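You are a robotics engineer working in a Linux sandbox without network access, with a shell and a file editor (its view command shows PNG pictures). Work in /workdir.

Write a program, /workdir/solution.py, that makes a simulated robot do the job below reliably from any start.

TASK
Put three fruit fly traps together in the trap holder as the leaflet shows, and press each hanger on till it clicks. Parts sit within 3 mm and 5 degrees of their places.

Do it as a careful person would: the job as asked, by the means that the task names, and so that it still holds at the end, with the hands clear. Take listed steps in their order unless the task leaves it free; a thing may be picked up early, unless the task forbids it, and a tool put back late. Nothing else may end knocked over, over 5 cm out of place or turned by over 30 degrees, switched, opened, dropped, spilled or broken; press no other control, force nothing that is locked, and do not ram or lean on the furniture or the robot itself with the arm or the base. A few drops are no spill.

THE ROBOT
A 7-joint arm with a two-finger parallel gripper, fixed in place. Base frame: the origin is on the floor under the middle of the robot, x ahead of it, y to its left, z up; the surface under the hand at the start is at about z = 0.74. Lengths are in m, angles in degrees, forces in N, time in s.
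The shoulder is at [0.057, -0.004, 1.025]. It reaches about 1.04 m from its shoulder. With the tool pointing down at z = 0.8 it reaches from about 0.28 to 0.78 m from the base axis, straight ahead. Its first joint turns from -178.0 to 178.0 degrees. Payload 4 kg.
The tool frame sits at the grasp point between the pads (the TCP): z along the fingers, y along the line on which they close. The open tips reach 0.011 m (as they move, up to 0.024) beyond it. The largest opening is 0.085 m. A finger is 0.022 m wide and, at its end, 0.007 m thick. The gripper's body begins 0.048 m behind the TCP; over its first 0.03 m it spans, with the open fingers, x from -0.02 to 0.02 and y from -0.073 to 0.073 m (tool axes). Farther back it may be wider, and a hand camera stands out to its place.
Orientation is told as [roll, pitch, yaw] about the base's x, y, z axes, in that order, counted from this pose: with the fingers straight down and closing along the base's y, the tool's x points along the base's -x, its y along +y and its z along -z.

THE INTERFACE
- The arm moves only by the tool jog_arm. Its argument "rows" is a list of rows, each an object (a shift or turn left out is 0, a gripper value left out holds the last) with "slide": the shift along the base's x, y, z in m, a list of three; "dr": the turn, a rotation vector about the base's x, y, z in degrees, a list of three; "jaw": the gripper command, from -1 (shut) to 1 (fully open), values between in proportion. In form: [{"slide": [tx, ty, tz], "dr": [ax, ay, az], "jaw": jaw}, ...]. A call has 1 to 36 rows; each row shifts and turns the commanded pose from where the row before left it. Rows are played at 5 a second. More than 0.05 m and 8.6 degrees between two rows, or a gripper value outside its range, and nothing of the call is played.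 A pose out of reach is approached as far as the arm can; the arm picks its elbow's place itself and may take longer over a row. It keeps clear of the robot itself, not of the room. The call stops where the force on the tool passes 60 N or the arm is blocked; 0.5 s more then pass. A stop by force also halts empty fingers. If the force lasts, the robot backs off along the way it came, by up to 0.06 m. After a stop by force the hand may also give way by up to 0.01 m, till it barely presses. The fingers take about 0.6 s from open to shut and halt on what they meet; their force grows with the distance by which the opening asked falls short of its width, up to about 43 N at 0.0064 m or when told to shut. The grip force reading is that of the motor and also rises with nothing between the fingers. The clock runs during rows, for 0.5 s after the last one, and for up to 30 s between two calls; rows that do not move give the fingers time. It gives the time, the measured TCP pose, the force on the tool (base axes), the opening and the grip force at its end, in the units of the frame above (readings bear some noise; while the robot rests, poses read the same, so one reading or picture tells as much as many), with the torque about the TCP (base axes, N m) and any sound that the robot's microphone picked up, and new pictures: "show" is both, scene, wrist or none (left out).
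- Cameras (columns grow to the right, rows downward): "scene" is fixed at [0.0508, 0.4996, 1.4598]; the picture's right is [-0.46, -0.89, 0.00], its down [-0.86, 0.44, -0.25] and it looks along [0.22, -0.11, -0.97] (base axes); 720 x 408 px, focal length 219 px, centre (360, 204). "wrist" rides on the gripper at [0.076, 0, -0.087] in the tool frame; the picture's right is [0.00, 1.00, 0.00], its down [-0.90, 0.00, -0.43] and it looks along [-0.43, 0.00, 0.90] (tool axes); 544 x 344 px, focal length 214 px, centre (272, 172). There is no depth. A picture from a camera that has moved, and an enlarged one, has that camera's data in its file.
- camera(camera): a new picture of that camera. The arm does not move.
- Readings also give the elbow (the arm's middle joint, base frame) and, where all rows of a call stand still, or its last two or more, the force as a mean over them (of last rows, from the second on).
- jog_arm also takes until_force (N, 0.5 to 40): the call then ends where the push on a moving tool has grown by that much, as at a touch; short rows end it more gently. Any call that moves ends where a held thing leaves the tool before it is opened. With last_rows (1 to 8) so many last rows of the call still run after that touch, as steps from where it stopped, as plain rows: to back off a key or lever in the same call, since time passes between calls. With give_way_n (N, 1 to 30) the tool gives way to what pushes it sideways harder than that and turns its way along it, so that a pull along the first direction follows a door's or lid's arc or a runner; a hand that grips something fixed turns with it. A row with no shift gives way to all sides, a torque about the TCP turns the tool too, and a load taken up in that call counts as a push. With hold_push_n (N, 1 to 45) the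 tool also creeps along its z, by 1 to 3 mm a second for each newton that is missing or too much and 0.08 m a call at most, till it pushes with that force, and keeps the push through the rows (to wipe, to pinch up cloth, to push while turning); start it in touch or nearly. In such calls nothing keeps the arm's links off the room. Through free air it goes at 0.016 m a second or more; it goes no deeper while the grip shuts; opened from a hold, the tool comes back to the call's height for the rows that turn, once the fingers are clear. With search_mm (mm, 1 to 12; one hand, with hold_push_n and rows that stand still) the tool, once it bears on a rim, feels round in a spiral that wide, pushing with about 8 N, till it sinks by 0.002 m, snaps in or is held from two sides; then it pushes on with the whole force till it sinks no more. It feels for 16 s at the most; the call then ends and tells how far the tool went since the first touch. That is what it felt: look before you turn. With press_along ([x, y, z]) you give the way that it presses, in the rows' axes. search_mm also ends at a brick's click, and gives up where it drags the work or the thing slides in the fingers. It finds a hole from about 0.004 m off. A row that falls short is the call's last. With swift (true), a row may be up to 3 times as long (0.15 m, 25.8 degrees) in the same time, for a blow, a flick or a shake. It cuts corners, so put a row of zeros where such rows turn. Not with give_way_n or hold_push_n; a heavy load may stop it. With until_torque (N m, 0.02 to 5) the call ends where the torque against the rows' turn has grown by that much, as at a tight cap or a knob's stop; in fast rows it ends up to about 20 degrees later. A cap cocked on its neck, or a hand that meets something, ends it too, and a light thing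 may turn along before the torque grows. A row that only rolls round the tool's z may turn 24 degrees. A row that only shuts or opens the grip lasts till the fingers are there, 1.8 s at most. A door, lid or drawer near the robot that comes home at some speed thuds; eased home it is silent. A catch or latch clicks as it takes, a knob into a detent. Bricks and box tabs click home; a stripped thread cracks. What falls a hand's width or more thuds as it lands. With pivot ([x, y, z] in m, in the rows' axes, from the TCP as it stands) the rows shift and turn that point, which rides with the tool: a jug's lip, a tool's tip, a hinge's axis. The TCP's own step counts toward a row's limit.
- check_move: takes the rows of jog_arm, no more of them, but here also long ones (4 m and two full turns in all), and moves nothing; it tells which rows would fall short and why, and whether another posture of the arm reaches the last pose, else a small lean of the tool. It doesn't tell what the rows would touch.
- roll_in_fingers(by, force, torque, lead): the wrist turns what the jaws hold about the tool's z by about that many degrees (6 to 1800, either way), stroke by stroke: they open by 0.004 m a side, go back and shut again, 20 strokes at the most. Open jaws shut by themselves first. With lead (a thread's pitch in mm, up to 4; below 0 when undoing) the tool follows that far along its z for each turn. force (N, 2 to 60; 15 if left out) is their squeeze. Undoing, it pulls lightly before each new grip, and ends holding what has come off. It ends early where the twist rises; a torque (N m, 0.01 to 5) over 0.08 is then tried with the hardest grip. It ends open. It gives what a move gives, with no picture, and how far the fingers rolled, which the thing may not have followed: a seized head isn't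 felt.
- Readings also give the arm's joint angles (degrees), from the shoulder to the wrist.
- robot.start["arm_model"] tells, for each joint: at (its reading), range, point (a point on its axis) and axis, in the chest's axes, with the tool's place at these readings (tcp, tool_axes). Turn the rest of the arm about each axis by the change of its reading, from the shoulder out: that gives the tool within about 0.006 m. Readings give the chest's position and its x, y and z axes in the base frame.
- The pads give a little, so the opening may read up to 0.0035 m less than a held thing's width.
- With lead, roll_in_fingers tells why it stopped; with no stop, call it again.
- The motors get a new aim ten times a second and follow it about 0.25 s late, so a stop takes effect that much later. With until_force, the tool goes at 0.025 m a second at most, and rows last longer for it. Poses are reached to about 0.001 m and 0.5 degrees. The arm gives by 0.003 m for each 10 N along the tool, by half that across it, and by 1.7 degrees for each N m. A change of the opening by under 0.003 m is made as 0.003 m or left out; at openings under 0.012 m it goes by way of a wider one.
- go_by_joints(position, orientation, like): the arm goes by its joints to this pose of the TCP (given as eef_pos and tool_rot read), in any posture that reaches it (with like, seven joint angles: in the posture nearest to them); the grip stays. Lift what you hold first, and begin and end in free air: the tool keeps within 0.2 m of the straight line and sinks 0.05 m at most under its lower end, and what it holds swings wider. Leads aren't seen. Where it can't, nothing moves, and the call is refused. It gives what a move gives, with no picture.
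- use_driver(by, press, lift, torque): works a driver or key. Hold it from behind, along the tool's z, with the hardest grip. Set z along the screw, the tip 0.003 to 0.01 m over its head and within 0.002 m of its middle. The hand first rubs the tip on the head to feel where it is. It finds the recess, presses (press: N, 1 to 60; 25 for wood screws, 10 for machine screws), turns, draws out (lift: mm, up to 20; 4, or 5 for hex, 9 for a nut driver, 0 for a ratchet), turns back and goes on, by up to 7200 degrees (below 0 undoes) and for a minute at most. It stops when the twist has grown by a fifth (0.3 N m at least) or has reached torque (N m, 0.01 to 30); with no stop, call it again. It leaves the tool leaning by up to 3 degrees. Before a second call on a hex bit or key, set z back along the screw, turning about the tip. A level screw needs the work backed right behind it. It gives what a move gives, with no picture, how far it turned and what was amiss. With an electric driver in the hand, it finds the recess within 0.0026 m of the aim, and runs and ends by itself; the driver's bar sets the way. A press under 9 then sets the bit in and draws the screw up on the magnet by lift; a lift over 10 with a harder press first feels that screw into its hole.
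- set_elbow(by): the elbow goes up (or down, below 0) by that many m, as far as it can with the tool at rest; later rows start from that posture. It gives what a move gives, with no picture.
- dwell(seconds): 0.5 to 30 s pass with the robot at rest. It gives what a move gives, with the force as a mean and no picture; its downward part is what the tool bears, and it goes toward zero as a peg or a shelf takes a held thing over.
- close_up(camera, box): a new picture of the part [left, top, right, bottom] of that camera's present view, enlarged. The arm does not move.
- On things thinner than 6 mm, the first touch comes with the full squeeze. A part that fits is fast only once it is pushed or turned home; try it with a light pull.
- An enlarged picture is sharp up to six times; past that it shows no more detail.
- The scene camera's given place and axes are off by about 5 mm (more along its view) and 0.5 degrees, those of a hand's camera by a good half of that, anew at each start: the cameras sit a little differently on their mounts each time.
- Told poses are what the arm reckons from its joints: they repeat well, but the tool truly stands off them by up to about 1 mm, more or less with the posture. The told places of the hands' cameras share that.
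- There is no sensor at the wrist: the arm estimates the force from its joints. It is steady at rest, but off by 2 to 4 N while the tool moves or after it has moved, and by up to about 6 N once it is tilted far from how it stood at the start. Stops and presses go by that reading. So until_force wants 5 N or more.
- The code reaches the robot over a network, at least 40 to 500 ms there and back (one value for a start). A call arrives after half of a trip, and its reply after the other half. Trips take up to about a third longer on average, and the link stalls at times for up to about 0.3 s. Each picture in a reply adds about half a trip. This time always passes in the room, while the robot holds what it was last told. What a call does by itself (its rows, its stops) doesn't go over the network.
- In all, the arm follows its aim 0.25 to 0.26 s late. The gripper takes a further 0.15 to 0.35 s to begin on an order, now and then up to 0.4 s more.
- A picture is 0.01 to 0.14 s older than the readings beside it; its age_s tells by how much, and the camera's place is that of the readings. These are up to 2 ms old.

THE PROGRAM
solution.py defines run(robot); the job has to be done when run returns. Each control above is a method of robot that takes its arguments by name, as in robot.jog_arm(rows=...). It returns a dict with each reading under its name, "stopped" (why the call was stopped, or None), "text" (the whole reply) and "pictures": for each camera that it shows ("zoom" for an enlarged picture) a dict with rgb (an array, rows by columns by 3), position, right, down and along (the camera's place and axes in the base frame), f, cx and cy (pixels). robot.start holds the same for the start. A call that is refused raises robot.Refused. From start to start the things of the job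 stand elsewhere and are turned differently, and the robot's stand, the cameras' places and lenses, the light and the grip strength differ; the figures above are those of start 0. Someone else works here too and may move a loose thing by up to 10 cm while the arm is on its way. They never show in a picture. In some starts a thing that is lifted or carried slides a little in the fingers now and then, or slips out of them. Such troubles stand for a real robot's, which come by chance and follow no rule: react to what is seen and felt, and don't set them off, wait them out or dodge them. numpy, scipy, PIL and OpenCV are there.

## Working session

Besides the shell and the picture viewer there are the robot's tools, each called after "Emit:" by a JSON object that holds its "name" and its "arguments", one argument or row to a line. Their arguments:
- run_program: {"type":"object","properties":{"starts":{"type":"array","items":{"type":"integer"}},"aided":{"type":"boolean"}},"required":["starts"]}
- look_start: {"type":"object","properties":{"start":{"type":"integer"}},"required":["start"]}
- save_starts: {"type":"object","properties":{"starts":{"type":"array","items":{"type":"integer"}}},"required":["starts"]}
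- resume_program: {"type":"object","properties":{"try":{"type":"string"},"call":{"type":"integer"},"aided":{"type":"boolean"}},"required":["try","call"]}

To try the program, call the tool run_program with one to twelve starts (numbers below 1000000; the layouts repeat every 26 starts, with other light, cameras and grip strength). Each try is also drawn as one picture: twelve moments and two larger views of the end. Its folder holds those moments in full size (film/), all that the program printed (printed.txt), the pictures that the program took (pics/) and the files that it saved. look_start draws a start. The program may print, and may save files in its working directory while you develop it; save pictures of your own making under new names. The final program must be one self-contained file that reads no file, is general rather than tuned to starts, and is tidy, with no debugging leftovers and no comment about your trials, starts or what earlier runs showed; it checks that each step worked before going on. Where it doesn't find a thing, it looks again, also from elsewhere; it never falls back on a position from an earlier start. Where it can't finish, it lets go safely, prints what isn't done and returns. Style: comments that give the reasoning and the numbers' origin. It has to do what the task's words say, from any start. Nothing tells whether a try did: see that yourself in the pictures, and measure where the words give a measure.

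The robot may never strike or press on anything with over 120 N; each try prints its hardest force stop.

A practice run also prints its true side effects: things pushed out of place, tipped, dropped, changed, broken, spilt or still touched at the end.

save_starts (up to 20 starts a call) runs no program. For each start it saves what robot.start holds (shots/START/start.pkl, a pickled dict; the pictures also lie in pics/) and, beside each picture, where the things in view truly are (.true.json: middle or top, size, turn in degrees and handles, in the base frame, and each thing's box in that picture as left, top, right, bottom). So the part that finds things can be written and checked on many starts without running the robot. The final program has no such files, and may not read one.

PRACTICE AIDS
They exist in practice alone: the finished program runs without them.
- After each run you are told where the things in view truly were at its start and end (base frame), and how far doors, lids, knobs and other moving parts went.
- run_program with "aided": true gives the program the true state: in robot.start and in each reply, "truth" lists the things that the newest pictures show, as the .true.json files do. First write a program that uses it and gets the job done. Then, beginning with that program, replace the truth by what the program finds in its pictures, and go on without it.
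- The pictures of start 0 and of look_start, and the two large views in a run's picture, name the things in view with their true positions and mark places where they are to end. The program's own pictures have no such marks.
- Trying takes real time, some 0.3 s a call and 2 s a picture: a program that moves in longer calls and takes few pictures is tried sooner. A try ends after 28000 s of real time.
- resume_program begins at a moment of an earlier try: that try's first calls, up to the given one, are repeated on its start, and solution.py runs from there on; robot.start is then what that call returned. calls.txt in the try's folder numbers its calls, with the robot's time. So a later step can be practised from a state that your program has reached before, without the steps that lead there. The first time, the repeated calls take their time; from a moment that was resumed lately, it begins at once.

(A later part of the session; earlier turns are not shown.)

```bash
cd /workdir && cat src/h_job.py
```

```text
# ---------------------------------------------------------------- the job

class Job:
    TOUCH = 7.0                 # N; the force reading wanders by up to 4 N while the arm moves
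    PRESS = 35.0                # N; push fits take up to 30 N
    AWKWARD = 1.2               # the cost of a pick-up with about 5 mm of room round the fingers
    # The task allows 3 mm and 5 degrees, and the camera measures to about 1 mm and 1.5 degrees.
    OFF_CENTRE, OFF_LINE = 2 * MM, 3.0

    def __init__(self, robot):
        self.arm = Arm(robot)
        self.eyes = Eyes(robot, self.arm)
        self.held = None                # a Thing whose frame is in the hand's axes
        self.plan = None                # the plan by which it was taken
        self.upset = False              # a mishap has happened since the last look round
        self.clicked = [False] * 3      # for each ring, whether its hanger has clicked

    @property
    def scene(self):
        return self.eyes.scene

    def do(self):
        self.persist(self.eyes.explore)
        for shape in ORDER if self.scene else ():
            self.persist(self.make_room, shape)
            for ring in range(3):
                self.persist(self.build, shape, ring)
        with contextlib.suppress(Mishap):
            self.free_hand()
            self.eyes.travel(self.arm.polar(0.45, self.arm.azimuth(self.arm.aim.tcp), Eyes.HIGH, 0))
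        self.report()

    def persist(self, step, *arguments):
        """Does a step; after a mishap it frees the hand, looks round and tries anew."""
        for _ in range(8):
            try:
                if self.upset and self.scene:
                    self.free_hand()
                    self.eyes.survey()
                self.upset = False
                return step(*arguments)
            except Mishap as mishap:
                print(f'Looking again, since {mishap}.')
                self.upset = True
            except Failure as failure:
                print(f'Leaving a step undone, since {failure}.')
                return

    def build(self, shape, ring):
        """One step of the leaflet on one trap.  The last step ends with mending what is still wrong."""
        self.add(shape, ring)
        for _ in range(4):
            if self.scene.due(ring) or not self.fault(ring):
                break
            if self.clicked[ring]:
                self.straighten(ring)
            else:
                self.press_from_above(ring)

    def fault(self, ring):
        """What is wrong with a trap that has all its parts, or None."""
        holder, hanger = self.scene.holder, self.scene.traps[ring][-1].frame
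        if not self.clicked[ring]:
            return 'its hanger has not clicked'
        if apart(hanger.origin, ring_frames(holder)[ring].origin) > self.OFF_CENTRE:
            return 'it stands off the middle of its ring'
        if abs(wrap(bearing(hanger.axes[:, 0]) - bearing(holder.axes[:, 0]), 180)) > self.OFF_LINE:
            return "its hanger's eye does not lie along the holder"
        return None

    def report(self):
        faults = []
        for ring in range(3):
            lacking = ORDER[len(self.scene.traps[ring]) if self.scene else 0:]
            fault = 'it lacks its ' + ', '.join(shape.name for shape in lacking) if lacking else self.fault(ring)
            if fault:
                faults.append(f'Trap {ring + 1} is not done: {fault}.')
        print('\n'.join(faults) or 'All three traps are together, and each hanger has clicked.')

    # -------- choosing

    def plan_seat(self, thing, ring):
        """A plan that takes a part straight into a trap, or None."""
        scene, shape = self.scene, thing.shape
        if not thing.upright:
            return None
        if shape is HANGER:     # the hand keeps its angle to the eye, which is best measured edge on
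            choices = [((spin, spin + 180),) * 2 for spin in (0, 45, 135, 90)]
        else:                   # the camera faces the stem, or looks along the holder, as the part comes up to it
            side = 0 if shape is BOWL else scene.side(thing.middle)
            choices = [(ALL_ROUND, tuple(spin for spin in ALL_ROUND if side * level(spin)[1] < 0.01))]
        trap = tuple(scene.traps[ring])
        seat, cloud = scene.seat(shape, ring).shifted(SLIDE.get(shape, 0) * UP), scene.cloud((thing,) + trap)
        plans = (scene.plan(shape, Site(thing.frame, taking), [Site(seat, leaving, trap)], cloud)
                 for taking, leaving in choices)
        return next(filter(None, plans), None)

    def plan_stand(self, thing, spots, cloud):
        targets = [Site(Frame(spot + STAND_GAP.get(thing.shape, 0) * UP, np.eye(3))) for spot in spots]
        return self.scene.plan(thing.shape, Site(thing.level), targets, cloud)

    def plan_table(self, thing):
        """A plan that puts a part on a free spot: upright, or else lying so that it can be stood up from there."""
        scene, shape = self.scene, thing.shape
        spots, cloud = scene.free_spots(thing), scene.cloud([thing])
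        plan = self.plan_stand(thing, spots, cloud)
        if plan or thing.upright:
            return plan
        later, anyhow = scene.future(thing), []
        for spot in spots:
            lying = [Site(resting_frame(shape, spot, shape.rests[1], heading)) for heading in range(0, 360, 45)]
            chances = {site: self.plan_stand(Thing(shape, site.frame), [spot], later) for site in lying}
            handy = sorted(filter(chances.get, lying), key=lambda site: chances[site].cost)[:3]
            if plan := scene.plan(shape, Site(thing.level), handy, cloud):
                return plan
            anyhow += lying
        return scene.plan(shape, Site(thing.level), anyhow, cloud)

    @staticmethod
    def handiest(things, planner):
        """The part for which the planner has the best plan, or None."""
        plans = [(planner(thing), thing) for thing in things]
        plans = [(round(plan.target.frame.tilt), plan.cost, k) for k, (plan, _) in enumerate(plans) if plan]
        return things[min(plans)[2]] if plans else None

    def in_the_way(self, things):
        """The loose part near these that is the easiest to move off, or None."""
        neighbours = [other for other in self.scene.loose
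                      if other not in things and any(apart(other.middle, thing.middle) < 0.13 for thing in things)]
        return self.handiest(neighbours, self.plan_table)

    def make_room(self, next_shape):
        """Moves the parts of later steps that the hand could hardly get at once the traps have grown."""
        scene = self.scene
        for thing in [thing for thing in scene.loose if ORDER.index(thing.shape) > ORDER.index(next_shape)]:
            # Its loose neighbours do not count, since those can still be moved then.
            later = scene.ease(thing, scene.future(thing, scene.loose))
            if later > self.AWKWARD and later > scene.ease(thing, scene.cloud(scene.loose)) + 0.2:
                if not self.plan_table(thing) and (neighbour := self.in_the_way([thing])):
                    self.shift(neighbour)
                if self.plan_table(thing):
                    self.shift(thing)

    def add(self, shape, ring):
        """Puts the handiest part of a kind into a trap, after standing it up or clearing the way if need be."""
        scene, to_seat = self.scene, functools.partial(self.plan_seat, ring=ring)
        for _ in range(8):
            if scene.due(ring) is not shape:
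                return
            things = [thing for thing in scene.loose if thing.shape is shape]
            if not things:
                raise (Mishap if shape in self.eyes.sought() else Failure)(f'no further {shape.name} was found')
            things = [thing for thing in things if scene.blocks(thing, ring)] or things
            if thing := self.handiest(things, to_seat):
                if self.take(thing, to_seat):
                    return self.fit(ring)
                continue
            thing = self.handiest(things, self.plan_table) or self.in_the_way(things)
            if not thing:
                raise Failure(f'the hand cannot get at a {shape.name}')
            self.shift(thing)
        raise Failure(f'no {shape.name} would stand ready')

    # -------- handling

    def shift(self, thing):
        if self.take(thing, self.plan_table):
            self.set_down(self.plan.leave, self.plan.target.frame)

    @contextlib.contextmanager
    def attempt(self, pose):
        """If a move to or from this pose goes wrong, later plans prefer other ways."""
        try:
            yield
        except Mishap:
            self.scene.shunned.append(pose)
            raise

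    def take(self, thing, planner):
        """Picks a part up after a look from just behind the grip; false if that look leaves the planner no way."""
        arm, shape = self.arm, thing.shape
        for looks in range(4):
            plan = planner(thing)
            if plan is None:
                return False
            arm.set_jaws(plan.hold.opening)
            ready = plan.take.backed(BACK)
            if looks and np.linalg.norm(ready.tcp - arm.aim.tcp) < 0.012 and \
                    abs(wrap(ready.heading - arm.aim.heading)) < 20:
                break
            with self.attempt(plan.take):
                self.eyes.travel(ready)
            if not self.eyes.confirm(thing):
                self.scene.loose.remove(thing)
                self.eyes.last_seen[shape] = thing.middle
                raise Mishap(f'the {shape.name} is no longer where it was')
        self.scene.loose.remove(thing)
        self.grip(thing, plan)
        arm.move(plan.take.shifted(0.025 * UP), step=0.01)
        return True

    def grip(self, thing, plan):
        """Shuts the jaws on a part with their full force, from just behind the grip."""
        arm, shape, ready = self.arm, thing.shape, plan.take.backed(BACK)
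        self.eyes.last_seen[shape] = thing.middle
        with self.attempt(plan.take):
            arm.move(ready)
            if arm.feel(plan.take, self.TOUCH):
                arm.move(ready)
                raise Mishap(f'the hand met something on its way to the {shape.name}')
            arm.set_jaws(0)
            if not plan.hold.spanned_by(arm.opening):
                arm.set_jaws(plan.hold.opening)
                arm.move(ready)
                raise Mishap(f'the jaws did not close on the {shape.name} as they should')
        in_hand = arm.pose.frame.inverse() @ thing.frame
        # The closing jaws have centred the part between them.
        off_centre = in_hand.out(plan.hold.height * UP)[1]
        self.held, self.plan = Thing(shape, in_hand.shifted([0, -off_centre, 0])), plan

    def holding(self):
        return self.held is not None and self.plan.hold.spanned_by(self.arm.opening)

    def check_grip(self):
        if not self.holding():
            raise Mishap(f'the {self.held.shape.name} slipped in the fingers')

    def gauge(self):
        """Measures how the held part sits in the hand."""
        self.check_grip()
        if self.plan.hold.askew:        # it is only laid down again, which needs no measure
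            return
        shape = self.held.shape
        view = self.eyes.close_look(shape, self.arm.pose.frame.out(self.held.middle))
        hand = view.tool
        spun = [(hand @ self.held.frame).spun(spin) for spin in spins(shape, 15)]
        expected = search([view], shape, spun, np.zeros((1, 3)), 1.5 * MM)[0]
        # Between flat pads it can slide along them and turn about the line on which they close.
        turned = [frame.turned(rotvec(angle * hand.axes[:, 1]), hand.origin)
                  for frame in spun for angle in np.radians(np.arange(-30, 31, 5))]
        slid = search([view], shape, turned, lattice(hand.axes.T[::2], 0.015, 1.5 * MM), 1.5 * MM)[0]
        freedom = 2, 0.5, 2, 0.7, 2, 6 if shape is HANGER else 0
        stayed, moved = (refine([view], shape, frame, hand.axes, freedom) for frame in (expected, slid))
        frame, found = moved if moved[1] > stayed[1] + 0.08 else stayed
        if found < 0.3:
            raise Mishap(f'the {shape.name} does not sit in the hand as it should')
        self.held.frame = hand.inverse() @ frame

    def placing(self, target, align=False):
        """The hand's pose that brings the held part to a frame, with the least turning.

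        align: a hanger's eye is also measured, and turned into the frame's xz plane.
        """
        part = self.arm.pose.frame @ self.held.frame
        if align:
            part = self.eyes.measure_eye(part)
            self.held.frame = self.arm.pose.frame.inverse() @ part
        axes = Rotation.align_vectors(target.axis, part.axis)[0].as_matrix() @ part.axes
        if align:
            axes = turn('z', wrap(bearing(target.axes[:, 0]) - bearing(axes[:, 0]), 180)) @ axes
        return Pose.of(Frame(target.origin, axes) @ self.held.frame.inverse())

    def let_go(self):
        if self.held:
            self.held = None
            self.arm.set_jaws(self.plan.hold.opening)

    def set_down(self, pose, target):
        """Puts the held part on the table at a frame, where the hand will have about this pose."""
        arm, shape = self.arm, self.held.shape
        self.eyes.travel(pose.shifted(0.04 * UP), self.held)
        self.gauge()
        down = self.placing(target)
        down = down.shifted(max(0.0, MM - hand_height(down.frame, arm.opening)) * UP)
        arm.move(down.shifted(0.015 * UP))
        if arm.feel(down, self.TOUCH, 0.003) and arm.pose.tcp[2] > down.tcp[2] + 4 * MM:
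            self.scene.shunned.append(pose)
            raise Mishap(f'the {shape.name} did not get down to the table')
        placed = Thing(shape, down.frame @ self.held.frame)
        if placed.upright:
            placed.frame = Frame(at_height(placed.frame.origin, TABLE), placed.frame.axes)
        self.scene.loose.append(placed)
        self.let_go()
        arm.move(arm.aim.backed(BACK), step=0.02)

    def free_hand(self):
        """Puts a part that is still in the jaws back where it came from, or else down where the hand is."""
        arm, plan = self.arm, self.plan
        if self.holding():
            with contextlib.suppress(Mishap):
                self.set_down(plan.take, plan.source.frame)
        if self.held and arm.opening > 2 * MM:
            # It is not known how it sits, as when a hanger has slid till the jaws caught its eye.
            dangling = Thing(self.held.shape, self.held.frame.shifted([0, 0, 0.02]))
            with contextlib.suppress(Mishap):
                self.eyes.travel(plan.take.shifted(0.05 * UP), dangling)
            arm.feel(arm.aim.shifted(min(0.0, plan.take.tcp[2] - arm.aim.tcp[2]) * UP), self.TOUCH, 0.003)
        if self.held:
            self.eyes.last_seen[self.held.shape] = arm.pose.frame.out(self.held.middle)
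            if arm.opening > 2 * MM:
                self.let_go()
            self.held = None
            arm.move(arm.aim.shifted(0.03 * UP), step=0.02)

    # -------- building

    def hovers(self, ready):
        """Poses from which to measure the held part, before it goes to the pose ready over its seat.

        Beside the holder a part that slips falls clear of the open trap.  Close to the
        stem the two are measured better against each other, which serves for further tries.
        """
        shape, scene = self.held.shape, self.scene
        if shape is BOWL:
            return [ready] * 3
        outward = scene.side(self.plan.source.frame.origin) * scene.holder.axes[:, 1]
        beside = ready.shifted((BOARD[1] + shape.radius + MARGIN + 2 * MM) * outward)
        close = ready.shifted(-(shape.radius + 8 * MM) * level(ready.heading))
        return [beside] * int(self.arm.strain(beside) < 0.9) + [close] * 3

    def fit(self, ring):
        """Lowers the held part into its ring, or threads it onto the stem."""
        arm, shape, seat = self.arm, self.held.shape, self.plan.target.frame
        entry = (TABLE + RING.height if shape is BOWL else TABLE + BOARD[2] + BOWL.height) - seat.origin[2]
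        clear = (entry + MARGIN + 2 * MM) * UP
        hovers = self.hovers(self.plan.leave.shifted(clear))
        for number, hover in enumerate(hovers, 1):
            self.eyes.travel(hover, self.held)
            self.gauge()
            if shape is not BOWL:
                bowl = self.scene.traps[ring][0].frame
                view = self.eyes.look(bowl.out((BOWL.height - 0.01) * UP), 0.03)
                stem, found = refine([view], STEM, bowl, np.eye(3), (1.5, 1.5, 0.3, 0, 0, 0))
                if found < 0.45 and number < len(hovers):
                    continue
                seat = Frame(at_height(stem.origin, seat.origin[2]), seat.axes)
            down = self.placing(seat, align=shape is HANGER)
            arm.move(down.shifted(clear), down.shifted((entry + 4 * MM) * UP))
            self.check_grip()
            # An unclicked hanger stands 2 mm above its seat.
            if self.lower(down.shifted(3 * MM * UP) if shape is HANGER else down, down.shifted(clear)):
                break
        else:
            raise Mishap(f'the {shape.name} would not go down to its seat')
        if shape is HANGER and self.holding():
            self.press()
        self.leave_trap(shape, ring)

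    def lower(self, down, back):
        """Feels the way down to a pose, the first 12 mm at half speed; if held up, it goes back and returns false.

        A part that slips here is left to find its seat: the jaws may have shut on the stem, and must not lift that.
        """
        arm = self.arm
        entered = down.shifted(max(0.0, arm.aim.tcp[2] - down.tcp[2] - 0.012) * UP)
        stopped = arm.feel(entered, self.TOUCH, 0.002) or arm.feel(down, self.TOUCH)
        if not stopped or arm.pose.tcp[2] < down.tcp[2] + 3 * MM or not self.holding():
            return True
        with contextlib.suppress(Mishap):
            arm.move(back)
        return not self.holding()

    def press(self):
        """Pushes down on a hanger till it clicks, by 8 mm at most.  The arm is springy: a step adds about 3 N."""
        arm, start = self.arm, self.arm.pose.tcp[2]
        for _ in range(20):
            if arm.catch or arm.push > self.PRESS or arm.pose.tcp[2] < start - 8 * MM:
                break
            if arm.play([arm.aim.shifted(-2 * MM * UP)] * 2):
                break
        arm.play(arm.path(arm.aim, arm.pose, 0.005) + [arm.pose] * 2)     # takes the push off before the jaws open

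    def leave_trap(self, shape, ring):
        """Lets go, rises till the tips are 2 cm above a finished trap, and checks the part's seat."""
        arm, scene = self.arm, self.scene
        del scene.traps[ring][ORDER.index(shape):]
        self.eyes.last_seen[shape] = middle = scene.seat(shape, ring).out(shape.middle)
        self.let_go()
        if arm.catch is not None:
            self.clicked[ring], arm.catch = arm.catch, None
        top = TABLE + BOARD[2] + SEAT[HANGER] + HANGER.height
        arm.move(arm.aim.shifted((top + 0.02 + tip_reach(arm.opening) - arm.aim.tcp[2]) * UP), step=0.02)
        if not self.eyes.admit(self.eyes.close_look(shape, middle), shape, ring):
            raise Mishap(f'the {shape.name} does not sit as it should')

    def press_from_above(self, ring):
        """Presses a hanger on by the top of its eye with the shut fingertips, which cannot slide on it."""
        arm, hanger = self.arm, self.scene.traps[ring][-1].frame
        top = hanger.out((HANGER.height + 2 * MM) * UP)
        heading = arm.azimuth(top) + wrap(bearing(hanger.axes[:, 0]) - arm.azimuth(top), 180)
        upright = Pose(top, heading).backed(tip_reach(0)).frame
        for lean in (0, 10, 20):        # far out the fingers have to point away from the robot
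            touch = Pose.of(upright.turned(rotvec(math.radians(lean) * level(arm.azimuth(top) - 90)), top))
            if arm.strain(touch.shifted(0.03 * UP)) < 0.9:
                break
        arm.set_jaws(0)
        self.eyes.travel(touch.shifted(0.025 * UP))
        arm.feel(touch, self.TOUCH, 0.003)
        self.press()
        self.leave_trap(HANGER, ring)

    def straighten(self, ring):
        """Centres and turns a trap by its clicked hanger, on which it hangs when that is lifted by 1 mm."""
        arm, scene, trap = self.arm, self.scene, self.scene.traps[ring]
        site = Site(trap[-1].frame, (0, 180), tuple(trap[:-1]))
        plan = scene.plan(HANGER, site, [site], scene.cloud(trap))
        if plan is None:
            raise Failure('the hand cannot get at a hanger on its trap')
        arm.set_jaws(plan.hold.opening)
        self.eyes.travel(plan.take.backed(BACK))
        self.grip(trap[-1], plan)
        with contextlib.suppress(Mishap):       # come what may, the trap is let go of in its ring
            self.gauge()
            foot = at_height(ring_frames(scene.holder)[ring].origin, arm.pose.frame.out(self.held.frame.origin)[2])
            down = self.placing(Frame(foot, scene.holder.axes), align=True)
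            arm.move(arm.aim.shifted(MM * UP), down.shifted(MM * UP), down)
        self.leave_trap(HANGER, ring)


def run(robot):
    Job(robot).do()
```

```bash
cd /workdir && cat src/g_eyes.py
```

```text
# ---------------------------------------------------------------- looking round

class Eyes:
    """Takes the wrist camera round and keeps the scene up to date."""
    HIGH, LOW = 1.06, 0.98      # TCP heights for wide and for close looks; the traps reach 0.905
    # Quality of a fit.  Bare places get under 0.25, so FOUND will do where a part is expected.
    FOUND = 0.36
    # A part that leans on something gets up to about these if it is taken as resting on the table.
    SURE = {BOWL: 0.52, CAGE: 0.7, PLUG: 0.7, DOME: 0.44, HANGER: 0.6}
    # From afar the edges are less sharp, and shadows can pass for a dome or a hanger.
    SURE_AFAR = {BOWL: 0.5, CAGE: 0.5, PLUG: 0.5, DOME: 0.45, HANGER: 0.64}
    # The share of a part's edges that shows it to be in its seat.
    SEATED = {BOWL: 0.38, CAGE: 0.65, PLUG: 0.65, DOME: 0.47, HANGER: 0.7}

    def __init__(self, robot, arm):
        self.robot, self.arm = robot, arm
        self.focal = robot.start['pictures']['wrist']['f']
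        self.mount = np.zeros(6)
        self.scene = self.tint = None
        self.last_seen = {}     # for each kind of part, where one was last lost from the hand or from sight
        self.in_vain = collections.Counter()    # for each kind, the searches that ended with one still missing

    def look(self, point=None, half=None):
        """A wrist picture: the whole view, or enlarged to half a height of half round a point."""
        if point is None:
            picture = self.robot.camera(camera='wrist')['pictures']['wrist']
        else:
            local = (self.arm.pose.frame @ CAMERA).into(point)
            extent = np.clip(self.focal * half / local[2] / WRIST_SIZE[1], 1 / 12, 1 / 2) * WRIST_SIZE
            middle = np.clip(WRIST_SIZE / 2 + self.focal * local[:2] / local[2], extent, WRIST_SIZE - extent)
            box = np.round(np.r_[middle - extent, middle + extent]).astype(int).tolist()
            picture = self.robot.close_up(camera='wrist', box=box)['pictures']['zoom']
        return View(picture, self.arm.opening, self.mount)

    def close_look(self, shape, place):
        return self.look(place, 0.035 + shape.height / 2.4)

    def travel(self, goal, held=None):
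        """Goes to a pose by a free way; before the scene is known, all poses are above the parts."""
        way = self.scene.route(goal, self.arm.opening, held) if self.scene else [goal]
        if way is None:
            raise Mishap('no free way was found')
        self.arm.move(*way, step=0.03 if held else Arm.ROW_STEP)
        self.arm.raise_elbow()

    def look_from(self, pose, point=None, half=None):
        """A picture from a pose, or from as near to it as the arm got."""
        with contextlib.suppress(Mishap):
            self.travel(pose)
        return self.look(point, half)

    def inspect(self, shape, place, swing=None):
        """A close look at a place, with the camera 5 cm from straight above it."""
        arm = self.arm
        swing = math.copysign(80, arm.swing(arm.aim)) if swing is None else swing
        for radius in (0.64, 0.58, 0.52, 0.46):
            pose = arm.polar(np.clip(arm.radius(place), 0.34, radius), arm.azimuth(place), self.LOW, swing)
            pose = pose.shifted(-0.03 * level(pose.heading))
            if hand_room(self.scene.fixed, pose.frame, arm.opening) > 0.025:
                break
        with contextlib.suppress(Mishap):
            self.travel(pose)
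        return self.close_look(shape, place)

    def circle(self, shape, place):
        """Close looks at a place from above it and from 12 cm to its sides and its front."""
        arm = self.arm
        radius, views = np.clip(arm.radius(place), 0.4, 0.6), []
        for nearer, aside, swing in ((0, -0.05, -90), (0.15, 0, 0), (0.05, 0, 0), (0, 0.05, 90)):
            pose = arm.polar(max(radius - nearer, 0.33), arm.azimuth(place) + math.degrees(aside / radius), self.LOW, swing)
            if nearer > 0.1:
                pose = replace(pose, lean=25)       # or the place would lie beyond the picture's top
            views.append(self.look_from(pose, at_height(place, TABLE + 0.045), 0.055 + shape.height / 2.4))
        return views

    def sweep(self, azimuths, radius=0.52):
        """Wide views from high above, begun at the nearer end."""
        arm, azimuths = self.arm, np.clip(azimuths, -97, 97)    # farther round stands the robot's own mast
        if abs(azimuths[-1] - arm.azimuth(arm.aim.tcp)) < abs(azimuths[0] - arm.azimuth(arm.aim.tcp)):
            azimuths = azimuths[::-1]
        swing = math.copysign(90, arm.swing(arm.aim))
        return [self.look_from(arm.polar(radius, azimuth, self.HIGH, swing)) for azimuth in azimuths]

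    def sweep_table(self, holder, shift=0, radius=0.52):
        """Six views 22 degrees apart cover the table, 0.6 m to either side of the holder."""
        return self.sweep(self.arm.azimuth(holder.origin) + shift + np.arange(-55, 56, 22), radius)

    def holder_guesses(self):
        """Where the start's pictures show the holder, and then a sweep round the robot."""
        pictures = self.robot.start['pictures']
        yield find_holder(View(pictures['scene']))
        yield find_holder(View(pictures['wrist'], self.arm.opening))
        for azimuth in (0, 35, 70, -35, -70):
            yield find_holder(self.sweep([azimuth])[0])

    def explore(self):
        """Finds the holder, the camera's mount, the table, the leaflet and the parts."""
        arm = self.arm
        for guess in self.holder_guesses():
            if guess is None:
                continue
            wide, close = self.sweep_table(guess), []
            side = math.copysign(1, arm.swing(arm.aim))
            for along, swing, z in ((-0.1, 120, 0.93), (0.1, 40, 0.98), (-0.1, -40, 0.98), (0.1, -120, 0.93)):
                over = guess.out([along, 0, 0])
                pose = arm.polar(min(arm.radius(over), 0.62), arm.azimuth(over), z, side * swing)
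                close.append(self.look_from(pose, guess.out([0.62 * along, 0, 0.02]), 0.09))
            mount, holder, found = calibrate(close, guess)
            if found > 0.6:
                break
        else:
            raise Failure('the holder was not found')
        self.mount = mount
        for view in wide:
            view.remount(mount)
        self.tint = table_tint(wide, holder)
        self.scene = Scene(arm, holder, find_leaflet(wide, self.tint, holder), find_table(wide, self.tint, holder))
        self.take_stock(wide, untouched=True)
        if self.scene.missing():
            self.survey()

    def survey(self):
        """Looks the table over anew; while a part is missing, also from other places."""
        for shift, radius in ((0, 0.52), (11, 0.42), (-8, 0.62)):
            views = self.sweep_table(self.scene.holder, shift, radius)
            self.take_stock(views)
            for shape in self.sought():
                self.hunt(shape, views)
            if not self.sought():
                break
        self.in_vain.update(self.sought())

    def sought(self):
        """The missing kinds that have not been given up after two searches."""
        return [shape for shape in self.scene.missing() if self.in_vain[shape] < 2]

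    def colours(self, views, shape):
        """For each view, what looks like this kind of part and is none of those that are known."""
        colours = [evidence(view, shape, self.tint) for view in views]
        for (view, colour), thing in itertools.product(zip(views, colours), self.scene.things()):
            if thing.shape is shape:
                colour[cv2.dilate(view.silhouette(shape, thing.frame).astype(np.uint8), np.ones((3, 3))) > 0] = 0
        return colours

    def take_stock(self, views, untouched=False):
        """Lists the parts that rest on the table, tall ones first.

        A part that may have fallen can lie anyhow, so each one in a new place gets a close look.
        """
        scene = self.scene
        before, scene.loose = scene.loose, []
        doubtful = []
        for shape in (BOWL, DOME, CAGE, PLUG, HANGER):
            unsure = []
            colours = [evidence(view, shape, self.tint) for view in views]
            for place in likely_places(views, colours, shape, scene.holder, lambda at: scene.vacant(at, shape)):
                if shape not in scene.missing():
                    break
                view = max(views, key=lambda v: v.shows(place + 0.02 * np.r_[np.eye(3), -np.eye(3)]).mean()
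                           + 0.3 * abs(unit(place - v.camera.origin)[2]))
                known = [old for old in before if old.shape is shape and apart(old.middle, place) < 0.015]
                # Parts are laid out upright, and hangers on their side.
                tilt = known[0].frame.tilt if known else 90 if shape is HANGER else 0
                thing, quality = self.identify(view, shape, place, tilt)
                unmoved = known and known[0].resting and apart(known[0].middle, thing.middle) < 4 * MM
                if (unmoved and quality > self.FOUND) or (untouched and quality > self.SURE_AFAR[shape]):
                    self.enlist(thing)
                else:
                    unsure.append((quality, place))
            doubtful += [(shape, place) for _, place in sorted(unsure, key=lambda pair: -pair[0])[:5]]
        for shape, place in doubtful:
            if shape in scene.missing() and scene.vacant(place, shape):
                thing, quality = self.identify(self.inspect(shape, place), shape, place, 0, any_way=True)
                if quality > self.SURE[shape]:
                    self.enlist(thing)

    def hunt(self, shape, views):
        """Looks for a part that has fallen into its seat, or lies on or against something."""
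        scene = self.scene
        for ring in range(3):
            if scene.due(ring) is shape and shape in scene.missing():
                self.admit(self.inspect(shape, scene.seat(shape, ring).out(shape.middle)), shape, ring)
        places = likely_places(views, self.colours(views, shape), shape, scene.holder, scene.on_table)[:3]
        if shape in self.last_seen:
            places.insert(0 if shape.clear else 1, self.last_seen[shape])
        for place in places:
            if shape in scene.missing():
                close = self.circle(shape, place)
                fits = [fit for fit in locate(close, self.colours(close, shape), shape, place)
                        if fit[1] > self.FOUND and scene.possible(Thing(shape, fit[0]))]
                if fits:
                    scene.loose.append(Thing(shape, best_of(fits)[0]))

    def enlist(self, thing):
        if self.scene.possible(thing):
            self.scene.loose.append(thing)

    def identify(self, view, shape, place, tilt, any_way=False):
        """Fits a part that rests near a place at about this tilt, or in any way; returns it and the quality."""
        colour = evidence(view, shape, self.tint)
        rests = sorted(shape.rests, key=lambda rest: abs(rest[0] - tilt))[:None if any_way else 1]
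        frame, quality = best_of([recognise(view, colour, shape, place, rest) for rest in rests])
        return Thing(shape, frame), quality

    def confirm(self, thing):
        """Measures a loose part anew from where the hand is; false if it is no longer there."""
        shape = thing.shape
        view = self.close_look(shape, thing.middle)
        colour = evidence(view, shape, self.tint)
        if thing.resting:
            seen, quality = self.identify(view, shape, thing.middle, thing.frame.tilt, any_way=True)
            frame, as_before = settle(view, colour, shape, thing.frame)
            # Some views leave it open which way a part lies; then what is known of it stands.
            frame, quality = (seen.frame, quality) if quality > as_before + 0.04 else (frame, as_before)
        else:
            fit = refine([view], shape, thing.frame, np.eye(3), (1.5, 1.5, 0.5, 1, 1, 1))
            frame, quality = judge([view], [colour], shape, *fit)
        as_expected = apart(frame.out(shape.middle), thing.middle) < 4 * MM and abs(frame.tilt - thing.frame.tilt) < 5
        thing.frame = frame
        return quality > (self.FOUND - 0.06 if as_expected else self.SURE[shape])

    def measure_eye(self, frame):
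        """A hanger's frame, turned about its axis till its eye fits a much enlarged picture."""
        view = self.look(frame.out(EYE.middle), 0.018)
        frames = [frame.spun(spin) for spin in range(-24, 25, 2)]
        best = search([view], EYE, frames, lattice(frame.axes.T, 1.25 * MM, 0.4 * MM), 0.4 * MM)[0]
        best, _ = refine([view], EYE, best, best.axes, (0.5, 0.5, 0.5, 0, 0, 4), (0.6, 0.5, 0.4))
        return Frame(frame.origin, best.axes)

    def admit(self, view, shape, ring):
        """Counts a part to a trap if the view shows it in its seat there."""
        seat = self.scene.seat(shape, ring)
        # A bowl has 4 mm of play in its ring; the other parts are on the stem, but may have stuck higher up.
        frames = [seat.spun(spin) for spin in spins(shape, 15)]
        frame = search([view], shape, frames, lattice(FLAT, (4 if shape is BOWL else 1) * MM, MM), MM)[0]
        freedom = (2, 2, 0.5) if shape is BOWL else (1, 1, 1.5)
        frame, found = refine([view], shape, frame, np.eye(3), freedom + (0, 0, 8 if shape is HANGER else 0))
        _, quality = judge([view], [evidence(view, shape, self.tint)], shape, frame, found)
        if found < self.SEATED[shape] or quality < self.FOUND or np.abs(frame.origin - seat.origin).max() > 4.5 * MM:
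            return False
        frame = self.measure_eye(frame) if shape is HANGER else frame
        self.scene.traps[ring].append(Thing(shape, Frame(at_height(frame.origin, seat.origin[2]), frame.axes)))
        return True
```

```bash
cd /workdir && cat src/c_view.py src/d_find.py
```

```text
# ---------------------------------------------------------------- pictures

# The wrist camera on the tool, as told; its true mount is calibrated at each start.
CAMERA = Frame(np.array([0.0763, 0.0, -0.0867]), turn('y', -25.5) @ turn('z', 90))
WRIST_SIZE = np.array([544, 344])


class View:
    """A picture with its camera.  For the wrist camera, opening says where the fingers are."""

    def __init__(self, picture, opening=None, mount=None):
        self.rgb = np.asarray(picture['rgb'], np.uint8)
        self.size = np.array(self.rgb.shape[1::-1])
        self.f = picture['f']
        self.centre = np.array([picture['cx'], picture['cy']]) - 0.5    # pixel centres are whole numbers
        u, _, vt = np.linalg.svd(np.array([picture['right'], picture['down'], picture['along']]).T)
        self.told = Frame(np.array(picture['position'], float), u @ vt)
        self.tool = self.told @ CAMERA.inverse()
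        self.opening = opening
        self.remount(np.zeros(6) if mount is None else mount)
        # On a logarithmic scale an edge is as strong in shade as in light.
        self.log = cv2.GaussianBlur(np.log(self.rgb.astype(np.float32) + 12), (0, 0), 0.8)
        self._tensors = {}

    def remount(self, mount):
        """mount: the camera's true shift (m) and turn (rad) in its own axes."""
        self.camera = self.told @ Frame(mount[:3], rotvec(mount[3:]))

    def project(self, points):
        local = self.camera.into(points)
        return self.centre + self.f * local[..., :2] / np.maximum(local[..., 2:], 1e-3)

    def on_level(self, pixel, z):
        """Where a pixel's ray meets the height z."""
        ray = self.camera.axes @ np.r_[(np.asarray(pixel) - self.centre) / self.f, 1]
        return self.camera.origin + ray * (z - self.camera.origin[2]) / min(ray[2], -1e-3)

    def scale(self, point):
        """Pixels a metre at this point."""
        return self.f / max(self.camera.into(point)[2], 0.02)

    def shows(self, points):
        """Which points lie in the picture and not behind the hand."""
        pixels = self.project(points)
        seen = ((pixels > 2) & (pixels < self.size - 3)).all(axis=-1) & (self.camera.into(points)[..., 2] > 0.02)
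        if self.opening is not None:
            eye = self.tool.into(self.camera.origin)
            rays = self.tool.into(points) - eye
            rays[np.abs(rays) < 1e-9] = 1e-9
            for low, high in hand_boxes(self.opening)[:BOXES_IN_VIEW]:
                a, b = (low - 0.5 * MM - eye) / rays, (high + 0.5 * MM - eye) / rays
                enter, leave = np.minimum(a, b).max(axis=-1), np.maximum(a, b).min(axis=-1)
                seen &= ~((enter < leave) & (enter < 1) & (leave > 0))
        return seen

    def hand_mask(self):
        mask = np.zeros(self.size[::-1], np.uint8)
        if self.opening is not None:
            for low, high in hand_boxes(self.opening)[:BOXES_IN_VIEW]:
                self.paint(mask, self.tool.out(list(itertools.product(*zip(low - MM, high + MM)))))
        return mask > 0

    def paint(self, mask, points):
        """Fills the outline of a convex body."""
        pixels = np.clip(self.project(points), -5000, 5000)
        cv2.fillConvexPoly(mask, cv2.convexHull(np.round(pixels * 16).astype(np.int32)), 1, shift=4)

    def silhouette(self, shape, frame):
        mask = np.zeros(self.size[::-1], np.uint8)
        for piece in shape.convex_pieces():
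            self.paint(mask, frame.out(piece))
        return mask > 0

    @staticmethod
    def sample(image, pixels):
        """Reads an image at an array of pixels with two leading dimensions."""
        return cv2.remap(image, pixels.astype(np.float32), None, cv2.INTER_LINEAR,
                         borderMode=cv2.BORDER_REPLICATE)

    def tensor(self, blur):
        """The colour gradient's (xx, xy, yy) products, spread over blur pixels."""
        blur = max(0.5, round(blur * 2) / 2)
        if blur not in self._tensors:
            gx, gy = (cv2.Sobel(self.log, cv2.CV_32F, *d, ksize=1) for d in ((1, 0), (0, 1)))
            products = np.dstack([(gx * gx).sum(2), (gx * gy).sum(2), (gy * gy).sum(2)])
            self._tensors[blur] = cv2.GaussianBlur(products, (0, 0), blur) * max(1.0, blur)
        return self._tensors[blur]

    def edges_of(self, shape, frame, spacing=1.5 * MM):
        """The edges of a part that this picture shows: points (own frame), normals (picture)."""
        points, tangents = shape.edges(frame.into(self.camera.origin), spacing)
        seen = self.shows(frame.out(points))
        points, tangents = points[seen], tangents[seen]
        along = unit(self.project(frame.out(points + 0.1 * MM * tangents)) - self.project(frame.out(points)))
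        return points, along[:, ::-1] * [1, -1]

    def match(self, pixels, normals, reach):
        """The offset along each normal of the nearest clear edge, and its strength (0 for none)."""
        steps = np.arange(-reach - 1, reach + 1.01, 0.5)
        lines = pixels[:, None] + steps[None, :, None] * normals[:, None]
        sideways = (normals[:, ::-1] * [1, -1])[:, None]
        values = sum(self.sample(self.log, lines + k * sideways) for k in (-1.5, 0, 1.5)) / 3
        slope = np.linalg.norm(values[:, 2:] - values[:, :-2], axis=2)
        before, here, after, steps = slope[:, :-2], slope[:, 1:-1], slope[:, 2:], steps[2:-2]
        peak = (here > before) & (here >= after) & (here > 0.02)        # grain stays under 0.02
        merit = peak * here / (here + 0.05) * np.exp(-2 * (steps / reach) ** 2)
        best = np.arange(len(pixels)), merit.argmax(axis=1)
        a, b, c = before[best], here[best], after[best]
        offset = steps[best[1]] + 0.25 * (a - c) / np.minimum(a - 2 * b + c, -1e-6)
        return np.where(peak[best], offset, 0), peak[best] * b / (b + 0.03)


def scan(view, shape, frame, shifts, tolerance):
    """How well a part's edges lie on the picture's edges (0 to 1), for each shift of the part."""
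    points, normals = view.edges_of(shape, frame, max(shape.radius / 10, 3 * tolerance))
    if len(points) < 20:
        return np.zeros(len(shifts))
    pixels = view.project(frame.out(points)[None] + shifts[:, None])
    xx, xy, yy = np.moveaxis(view.sample(view.tensor(tolerance * view.scale(frame.origin)), pixels), 2, 0)
    nx, ny = normals.T
    across = np.maximum(xx * nx * nx + 2 * xy * nx * ny + yy * ny * ny, 0)
    excess = np.maximum(np.sqrt(across) - np.sqrt(np.maximum(xx + yy - across, 0)), 0)
    return (excess / (excess + 0.06)).mean(axis=1)


def search(views, shape, frames, shifts, step):
    """Each frame at the best of the shifts (step apart), the best frames first."""
    scores = np.array([sum(scan(view, shape, frame, shifts, 0.5 * step) for view in views) for frame in frames])
    return [frames[i].shifted(shifts[scores[i].argmax()]) for i in np.argsort(-scores.max(axis=1))]


def refine(views, shape, frame, basis, freedom, reaches=(2.5, 1.8, 1.2, 1.0, 0.8, 0.8)):
    """Fits a part to the edges; returns its frame and the share of its edges that were found.

    freedom: how far it may shift along (mm) and turn about (degrees) the columns of basis;
    reaches: how far off an edge may be in each round, in mm.
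    """
    sigma = np.r_[np.array(freedom[:3]) * MM, np.radians(freedom[3:])]
    pivot = frame.out(shape.middle)

    def moved(x):
        return frame.turned(rotvec(basis @ (x * sigma)[3:]), pivot).shifted(basis @ (x * sigma)[:3])

    def observe(view, x, reach):
        """For each edge point: offset, strength, pixels a mm, and how the offset changes with x."""
        points, normals = view.edges_of(shape, moved(x))
        if not len(points):
            return np.zeros((0, 9))
        pixels, scale = view.project(moved(x).out(points)), view.scale(pivot) * MM
        slopes = [((view.project(moved(x + 0.01 * e).out(points)) - pixels) * normals).sum(1) * 100 for e in np.eye(6)]
        return np.column_stack([*view.match(pixels, normals, max(1.5, reach * scale)), [scale] * len(points), *slopes])

    x, found = np.zeros(6), 0.0
    for reach in reaches:
        table = np.concatenate([observe(view, x, reach) for view in views])
        if len(table) < 20:
            return frame, 0.0
        (offset, strength, scale), slopes = table[:, :3].T, table[:, 3:]
        spread = np.maximum(0.5, 0.3 * reach * scale)
        change = np.zeros(6)
        for _ in range(4):
            # Neighbouring points share their errors, so ten count as one against the prior.
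            weight = 0.1 * strength / (spread ** 2 + (offset - slopes @ change) ** 2)
            change = np.linalg.solve(slopes.T @ (weight[:, None] * slopes) + np.eye(6),
                                     slopes.T @ (weight * offset) - x)
        x = x + change
        found = float(np.mean((strength > 0) & (np.abs(offset - slopes @ change) < np.maximum(0.7, 0.4 * scale))))
    return moved(x), found

# ---------------------------------------------------------------- finding things

def ring_frames(holder):
    return [holder @ Frame(np.array([k * RING_PITCH, 0, 0]), np.eye(3)) for k in (-1, 0, 1)]


def find_holder(view):
    """The holder's frame (x along it, y away from the robot) in a wide picture, or None.

    In a plan view it is three dark rings in a row, each round a warm-coloured middle.
    """
    cell = 0.003
    grid = np.stack(np.meshgrid(np.arange(-0.9, 0.9, cell), np.arange(-0.9, 0.9, cell), TABLE + 0.02), -1)[:, :, 0]
    plan = view.sample(np.log(view.rgb.astype(np.float32) + 12), view.project(grid))
    red, warmth = plan[..., 0], plan[..., 0] - plan[..., 2]
    ticks = np.arange(-14, 15) * cell
    radius, angle = np.hypot(*np.meshgrid(ticks, ticks)), np.arctan2(*np.meshgrid(ticks, ticks))

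    def mean(image, region):
        return cv2.filter2D(image, -1, (region / region.sum()).astype(np.float32))

    band, sector = np.abs(radius - 0.0355) < 0.003, np.floor(angle / (np.pi / 4)) % 8
    lightest = np.max([mean(red, band & (sector == k)) for k in range(8)], axis=0)
    ring = np.minimum(mean(red, radius < 0.02) - lightest, 2 * mean(warmth, radius < 0.02))
    ring = cv2.dilate(ring * view.shows(grid), np.ones((3, 3), np.uint8))
    best, holder = 0.15, None       # the wood is about twice as light as the rings: 0.7
    for heading in range(0, 180, 2):
        dx, dy = np.round(level(heading)[:2] * RING_PITCH / cell).astype(int)
        row = np.minimum(ring, np.minimum(np.roll(ring, (dy, dx), (0, 1)), np.roll(ring, (-dy, -dx), (0, 1))))
        if row.max() > best:
            best, middle = row.max(), at_height(grid.reshape(-1, 3)[row.argmax()], TABLE)
            holder = Frame(middle, turn('z', heading if level(heading + 90) @ middle > 0 else heading + 180))
    return holder


def calibrate(views, holder):
    """The camera's mount and the holder's frame from views of the rings at several headings.

    A mount error turns with the hand and the holder does not, which tells the two
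    apart.  Returns the mount, the holder and the share of the rings' edges found.
    """
    tops = [RING.circle(r, z, 3 * MM) for r, z in RING.profile[1:]]
    points = np.concatenate([ring.out(p) for ring in ring_frames(ORIGIN) for p, _ in tops])
    tangents = np.concatenate([t for _ in range(3) for _, t in tops])
    # The told mount is good to about 3 mm and 0.3 degrees; the holder is free.
    sigma = np.r_[[3 * MM] * 3, [np.radians(0.3)] * 3, 0.05, 0.05, 0.2]

    def placed(x):
        for view in views:
            view.remount((x * sigma)[:6])
        dx, dy, angle = (x * sigma)[6:]
        return Frame(holder.origin + [dx, dy, 0], rotvec(angle * UP) @ holder.axes)

    def misfit(x, matches):
        world = placed(x).out(points)
        return np.concatenate([x] + [((view.project(world[keep]) - target) * normals).sum(1)
                                     for view, (keep, target, normals) in zip(views, matches)])

    # First each ring is found in each view by itself, then all edges are fitted together.
    own = [[refine([view], RING, search([view], RING, [ring], lattice(FLAT, 0.02, MM), MM)[0], np.eye(3),
                   (5, 5, 2, 0, 0, 0))[0] for ring in ring_frames(holder)] for view in views]
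    world = [np.concatenate([ring.out(p) for ring in rings for p, _ in tops]) for rings in own]
    x, found = np.zeros(9), 0.0
    for softness in (4.0, 1.0, 0.5):
        matches, shares = [], []
        for view, spots in zip(views, world):
            pixels = view.project(spots)
            normals = unit(view.project(spots + 0.1 * MM * tangents @ holder.axes.T) - pixels)[:, ::-1] * [1, -1]
            offset, strength = view.match(pixels, normals, 2)
            seen = view.shows(spots)
            keep = seen & (strength > 0)
            matches.append((keep, (pixels + offset[:, None] * normals)[keep], normals[keep]))
            shares.append(np.sum(keep & (np.abs(offset) < 0.8)) / max(seen.sum(), 1))
        x = least_squares(misfit, x, args=(matches,), loss='cauchy', f_scale=softness).x
        world, found = [placed(x).out(points)] * len(views), float(np.mean(shares))
    return (x * sigma)[:6], placed(x), found


def plan_grid(holder, z, cell):
    """Points at the height z over the work area: 0.7 m to either side of the holder."""
    u, v = np.meshgrid(np.arange(-0.7, 0.7, cell), np.arange(-0.4, 0.4, cell))
    return holder.out(np.dstack([u, v, 0 * u + z - TABLE]))


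def plan_view(views, images, grid):
    """The mean of the views' images on a grid of points, and where any view shows it."""
    total, weight = 0.0, 0.0
    for view, image in zip(views, images):
        seen = view.shows(grid) * np.abs(unit(grid - view.camera.origin)[..., 2]) ** 4
        total, weight = total + seen * view.sample(image, view.project(grid)), weight + seen
    return (total / np.maximum(weight, 1e-6)).astype(np.float32), weight > 0


def table_tint(views, holder):
    """The table's colour (logarithmic), against which all colours are judged."""
    grid = plan_grid(holder, TABLE, 0.01)
    local = holder.into(grid)
    near = (np.abs(local[..., 0]) < 0.4) & (np.abs(local[..., 1] + 0.03) < 0.18)
    colours = np.concatenate([view.sample(view.log, view.project(grid))[near & view.shows(grid)] for view in views])
    return np.median(colours - colours.mean(axis=1, keepdims=True), axis=0)


def ramp(value, low, high):
    return np.clip((value - low) / (high - low), 0, 1).astype(np.float32)


def find_table(views, tint, holder):
    """The table top's outline as lines (nx, ny, c): nx x + ny y + c is negative inside."""
    grid = plan_grid(holder, TABLE, 0.005)
    local = holder.into(grid)
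    near = (np.abs(local[..., 0]) < 0.4) & (np.abs(local[..., 1] + 0.03) < 0.18)
    images = []
    for view in views:
        r, g, b = np.moveaxis(cv2.GaussianBlur(view.log, (0, 0), 1.5) - tint, 2, 0)
        sample = view.sample(g.astype(np.float32), view.project(grid))[near & view.shows(grid)]
        usual = np.median(sample if len(sample) > 50 else g)
        # Floor and wall are warmer by 0.15 or more; the robot's stand is far darker.
        images.append((1 - ramp(np.abs(r - b), 0.05, 0.11)) * ramp(g - usual, -0.8, -0.5))
    alike, _ = plan_view(views, images, grid)
    top = cv2.morphologyEx((alike > 0.6).astype(np.uint8), cv2.MORPH_OPEN, np.ones((7, 7), np.uint8))
    _, labels = cv2.connectedComponents(top)
    counts = np.bincount(labels[near & (labels > 0)], minlength=2)
    pieces = np.isin(labels, np.flatnonzero(counts > 200))
    if not pieces.any():
        raise Failure('the table top was not recognised')
    return ConvexHull(grid[pieces][:, :2]).equations


def inside(outline, points):
    """How far points lie inside an outline."""
    return -(np.asarray(points)[..., :2] @ outline[:, :2].T + outline[:, 2]).max(axis=-1)


def evidence(view, shape, tint):
    """For each pixel, how much it looks like this kind of part (0 to 1).

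    The limits lie midway between the parts' colours and the holder's wood.
    """
    r, g, b = np.moveaxis(view.log - tint, 2, 0)
    colours = {BOWL: ramp(np.minimum(r, g) - b, 0.6, 1.0),
               CAGE: ramp(g - np.maximum(r, b), 0.1, 0.3),
               PLUG: ramp(r - np.maximum(g, b), 0.45, 0.7)}
    if shape in colours:
        return colours[shape]
    # The hanger is darker, and the dome lighter, than the 12 cm of table round it.
    light = np.maximum(np.maximum(r, g), b).astype(np.float32)
    middle = view.on_level(view.size / 2, TABLE)
    shrink = max(1.0, 0.12 * view.scale(middle) / 31)
    small = cv2.resize(light, None, fx=1 / shrink, fy=1 / shrink, interpolation=cv2.INTER_AREA)
    ground = cv2.medianBlur(np.clip(small * 40, 0, 255).astype(np.uint8), 31).astype(np.float32) / 40
    contrast = light - cv2.resize(ground, tuple(view.size.tolist()))
    plain = (1 - np.max(list(colours.values()), axis=0)) * (1 - ramp(r - b, 0.35, 0.55))
    return plain * (ramp(-contrast, 0.15, 0.45) if shape is HANGER else ramp(contrast, 0.0, 0.15))


def peaks(image, grid, spacing, least, most):
    """The strongest places of a plan view, at least spacing apart."""
    image, places = image.copy(), []
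    while len(places) < most and image.max() > least:
        place = grid.reshape(-1, 3)[image.argmax()]
        image[np.linalg.norm(grid - place, axis=2) < spacing] = -1
        places.append(place)
    return places


def likely_places(views, colours, shape, holder, allowed):
    """Where the pictures show a patch of the part's colour and size, strongest first."""
    cell = 0.003
    grid = plan_grid(holder, TABLE + min(shape.height / 2, 0.035), cell)
    image = plan_view(views, colours, grid)[0] * allowed(grid)
    size = shape.radius / cell
    patch = cv2.GaussianBlur(image, (0, 0), 0.6 * size) - cv2.GaussianBlur(image, (0, 0), 1.5 * size)
    return peaks(patch, grid, 1.7 * shape.radius, 0.03 if shape is DOME else 0.08, 10)


def spins(shape, step):
    """The turns about its own axis in which a part looks different."""
    return range(0, 180, step) if shape is HANGER else (0,)


def resting_frame(shape, place, rest, heading, spin=0):
    """The frame of a part that rests in this way with its middle over place."""
    tilt, height = rest
    axes = turn('z', heading) @ turn('y', tilt) @ turn('z', spin)
    return Frame(at_height(place - axes @ shape.middle, TABLE + height), axes)


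def agreement(view, shape, frame, colour):
    """How well the part's silhouette covers its colour in the picture (0 to 1)."""
    within, free = view.silhouette(shape, frame), ~view.hand_mask()
    width = 2 * max(1, int(0.2 * shape.radius * view.scale(frame.origin))) + 1
    around = (cv2.dilate(within.astype(np.uint8), np.ones((width, width), np.uint8)) > 0) & ~within
    if (within & free).sum() < 20 or (around & free).sum() < 10:
        return 0.0
    share = max(0.0, colour[within & free].mean() - 0.7 * colour[around & free].mean())
    if shape is HANGER:     # its cap looks alike from both ends, so the top of its small eye counts extra
        wire = shape.wire(2 * MM)[0]
        top = view.project(frame.out(wire[wire[:, 2] > shape.height - 5 * MM]))
        share *= 0.5 + 0.5 * ramp(view.sample(colour, top[None]).mean(), 0.1, 0.5)
    return float(share)


def judge(views, colours, shape, frame, found):
    """The frame with the quality of its fit (0 to 1), from edges found, their sharpness and the colour."""
    edges = found * np.mean([scan(view, shape, frame, np.zeros((1, 3)), 0.3 * MM) for view in views])
    if shape.clear:     # it has no colour, but mutes what is behind it: a bowl's chroma falls from 1.1 to 0.15
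        chroma = np.concatenate([np.ptp(view.log[view.silhouette(shape, frame)], axis=1) for view in views] + [[1]])
        return frame, float(np.sqrt(edges) * (1 - ramp(chroma, 0.3, 0.6).mean()))
    match = np.mean([agreement(view, shape, frame, colour) for view, colour in zip(views, colours)])
    return frame, float(np.cbrt(edges * match))


def best_of(fits):
    return max(fits, key=lambda fit: fit[1])


def settle(view, colour, shape, frame):
    """Fits a part that rests on the table from a frame close to its own; returns the frame and the quality."""
    spin = 25 if shape is HANGER else 0
    if abs(wrap(frame.tilt, 180)) < 5:
        basis, freedom = np.eye(3), (5, 5, 0.4, 0, 0, spin)
    else:
        ahead = level(bearing(frame.axis))
        basis = np.c_[ahead, np.cross(UP, ahead), UP]
        freedom = 5, 5, 0.4, spin, 0 if abs(frame.tilt - 90) < 5 else 2, 12
    return judge([view], [colour], shape, *refine([view], shape, frame, basis, freedom))


def recognise(view, colour, shape, place, rest):
    """The best frame of a part that rests near place in this way, and the quality of the fit."""
    step = max(1.5 * MM, shape.radius / 16)
    shifts = lattice(FLAT, max(0.01, 0.4 * shape.radius), step)
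    if rest[0] % 180 == 0:
        frames = [resting_frame(shape, place, rest, 0, spin) for spin in spins(shape, 15)]
        return settle(view, colour, shape, search([view], shape, frames, shifts, step)[0])
    fits = []
    # A lying part looks much alike end for end, so each quarter of the headings gets its own fit.
    for headings in np.arange(0, 360, 5 if shape is BOWL else 15).reshape(4, -1):
        frames = [resting_frame(shape, place, rest, heading, spin)
                  for heading in headings for spin in spins(shape, 45)]
        fits.append(settle(view, colour, shape, search([view], shape, frames, shifts, step)[0]))
    # Seen end on, its heading and distance show only in fine detail, so the best fit is searched round.
    frame = best_of(fits)[0]
    frames = [frame.turned(turn('z', angle), frame.out(shape.middle)) for angle in np.arange(-12, 12.1, 1.5)]
    fits.append(settle(view, colour, shape, search([view], shape, frames, lattice(FLAT, 3 * step, step / 3), MM)[0]))
    return best_of(fits)


def locate(views, colours, shape, place):
    """Fits of a part that lies anyhow within 5 cm of place and 13 cm of the table, from several views."""
    step = shape.radius / 7
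    across, up = np.arange(-0.05, 0.05, step), np.arange(0.5 * shape.radius, 0.13, step)
    middles = np.stack(np.meshgrid(across, across, up), -1).reshape(-1, len(up), 3) + at_height(place, TABLE)
    merit = np.zeros(middles.shape[:2])
    if not shape.clear:     # its middle is where all views show its colour
        merit = sum(view.sample(cv2.GaussianBlur(colour, (0, 0), 0.5 * shape.radius * view.scale(place)),
                                view.project(middles)) for view, colour in zip(views, colours))
    middles = middles.reshape(-1, 3)[np.argsort(-merit.ravel())[:None if shape.clear else 1000]]
    centre = middles.mean(axis=0)
    turns = [turn('z', heading) @ turn('y', tilt) @ turn('z', spin) for tilt in range(0, 181, 15)
             for heading in np.linspace(0, 360, int(23 * math.sin(math.radians(tilt))) + 1, endpoint=False)
             for spin in spins(shape, 60)]
    frames = search(views, shape, [Frame(centre - axes @ shape.middle, axes) for axes in turns], middles - centre, step)
    fits = []
    for frame in frames[:10]:
        near = [frame.turned(rotvec(np.radians(tip)), frame.out(shape.middle)) for tip in lattice(frame.axes.T[:2], 10, 5)]
        frame = search(views, shape, near, lattice(np.eye(3), step, step / 2), step / 2)[0]
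        freedom = 3, 3, 3, 8, 8, 30 if shape is HANGER else 0
        fits.append(judge(views, colours, shape, *refine(views, shape, frame, frame.axes, freedom)))
    return fits


def find_leaflet(views, tint, holder):
    """The frame of the leaflet's front foot (y to its back): where warm paper begins behind the holder."""
    cell = 0.005
    grid = plan_grid(holder, TABLE + 0.015, cell)
    paper, _ = plan_view(views, [ramp((view.log - tint) @ [1, 0, -1], 0.06, 0.16) for view in views], grid)
    behind = holder.into(grid)[..., 1] > BOARD[1] + 0.03
    u, v = np.meshgrid(np.arange(-55, 56) * cell, np.arange(-20, 21) * cell)
    best, leaflet = 0.4, None
    for angle in range(-14, 15):
        along, back, _ = np.moveaxis(np.dstack([u, v, 0 * u]) @ turn('z', angle), 2, 0)
        face = (np.abs(along) < LEAFLET_HALF_WIDTH) & (back > 0.005) & (back < 0.035)
        front = (np.abs(along) < LEAFLET_HALF_WIDTH) & (back < 0) & (back > -0.025)
        ends = (np.abs(np.abs(along) - LEAFLET_HALF_WIDTH - 0.025) < 0.015) & (np.abs(back - 0.015) < 0.015)
        kernel = face / face.sum() - 0.7 * front / front.sum() - 0.3 * ends / ends.sum()
        score = cv2.filter2D(paper, -1, kernel.astype(np.float32)) * behind
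        if score.max() > best:
            best = score.max()
            leaflet = Frame(at_height(grid.reshape(-1, 3)[score.argmax()], TABLE), turn('z', angle) @ holder.axes)
    return leaflet
```

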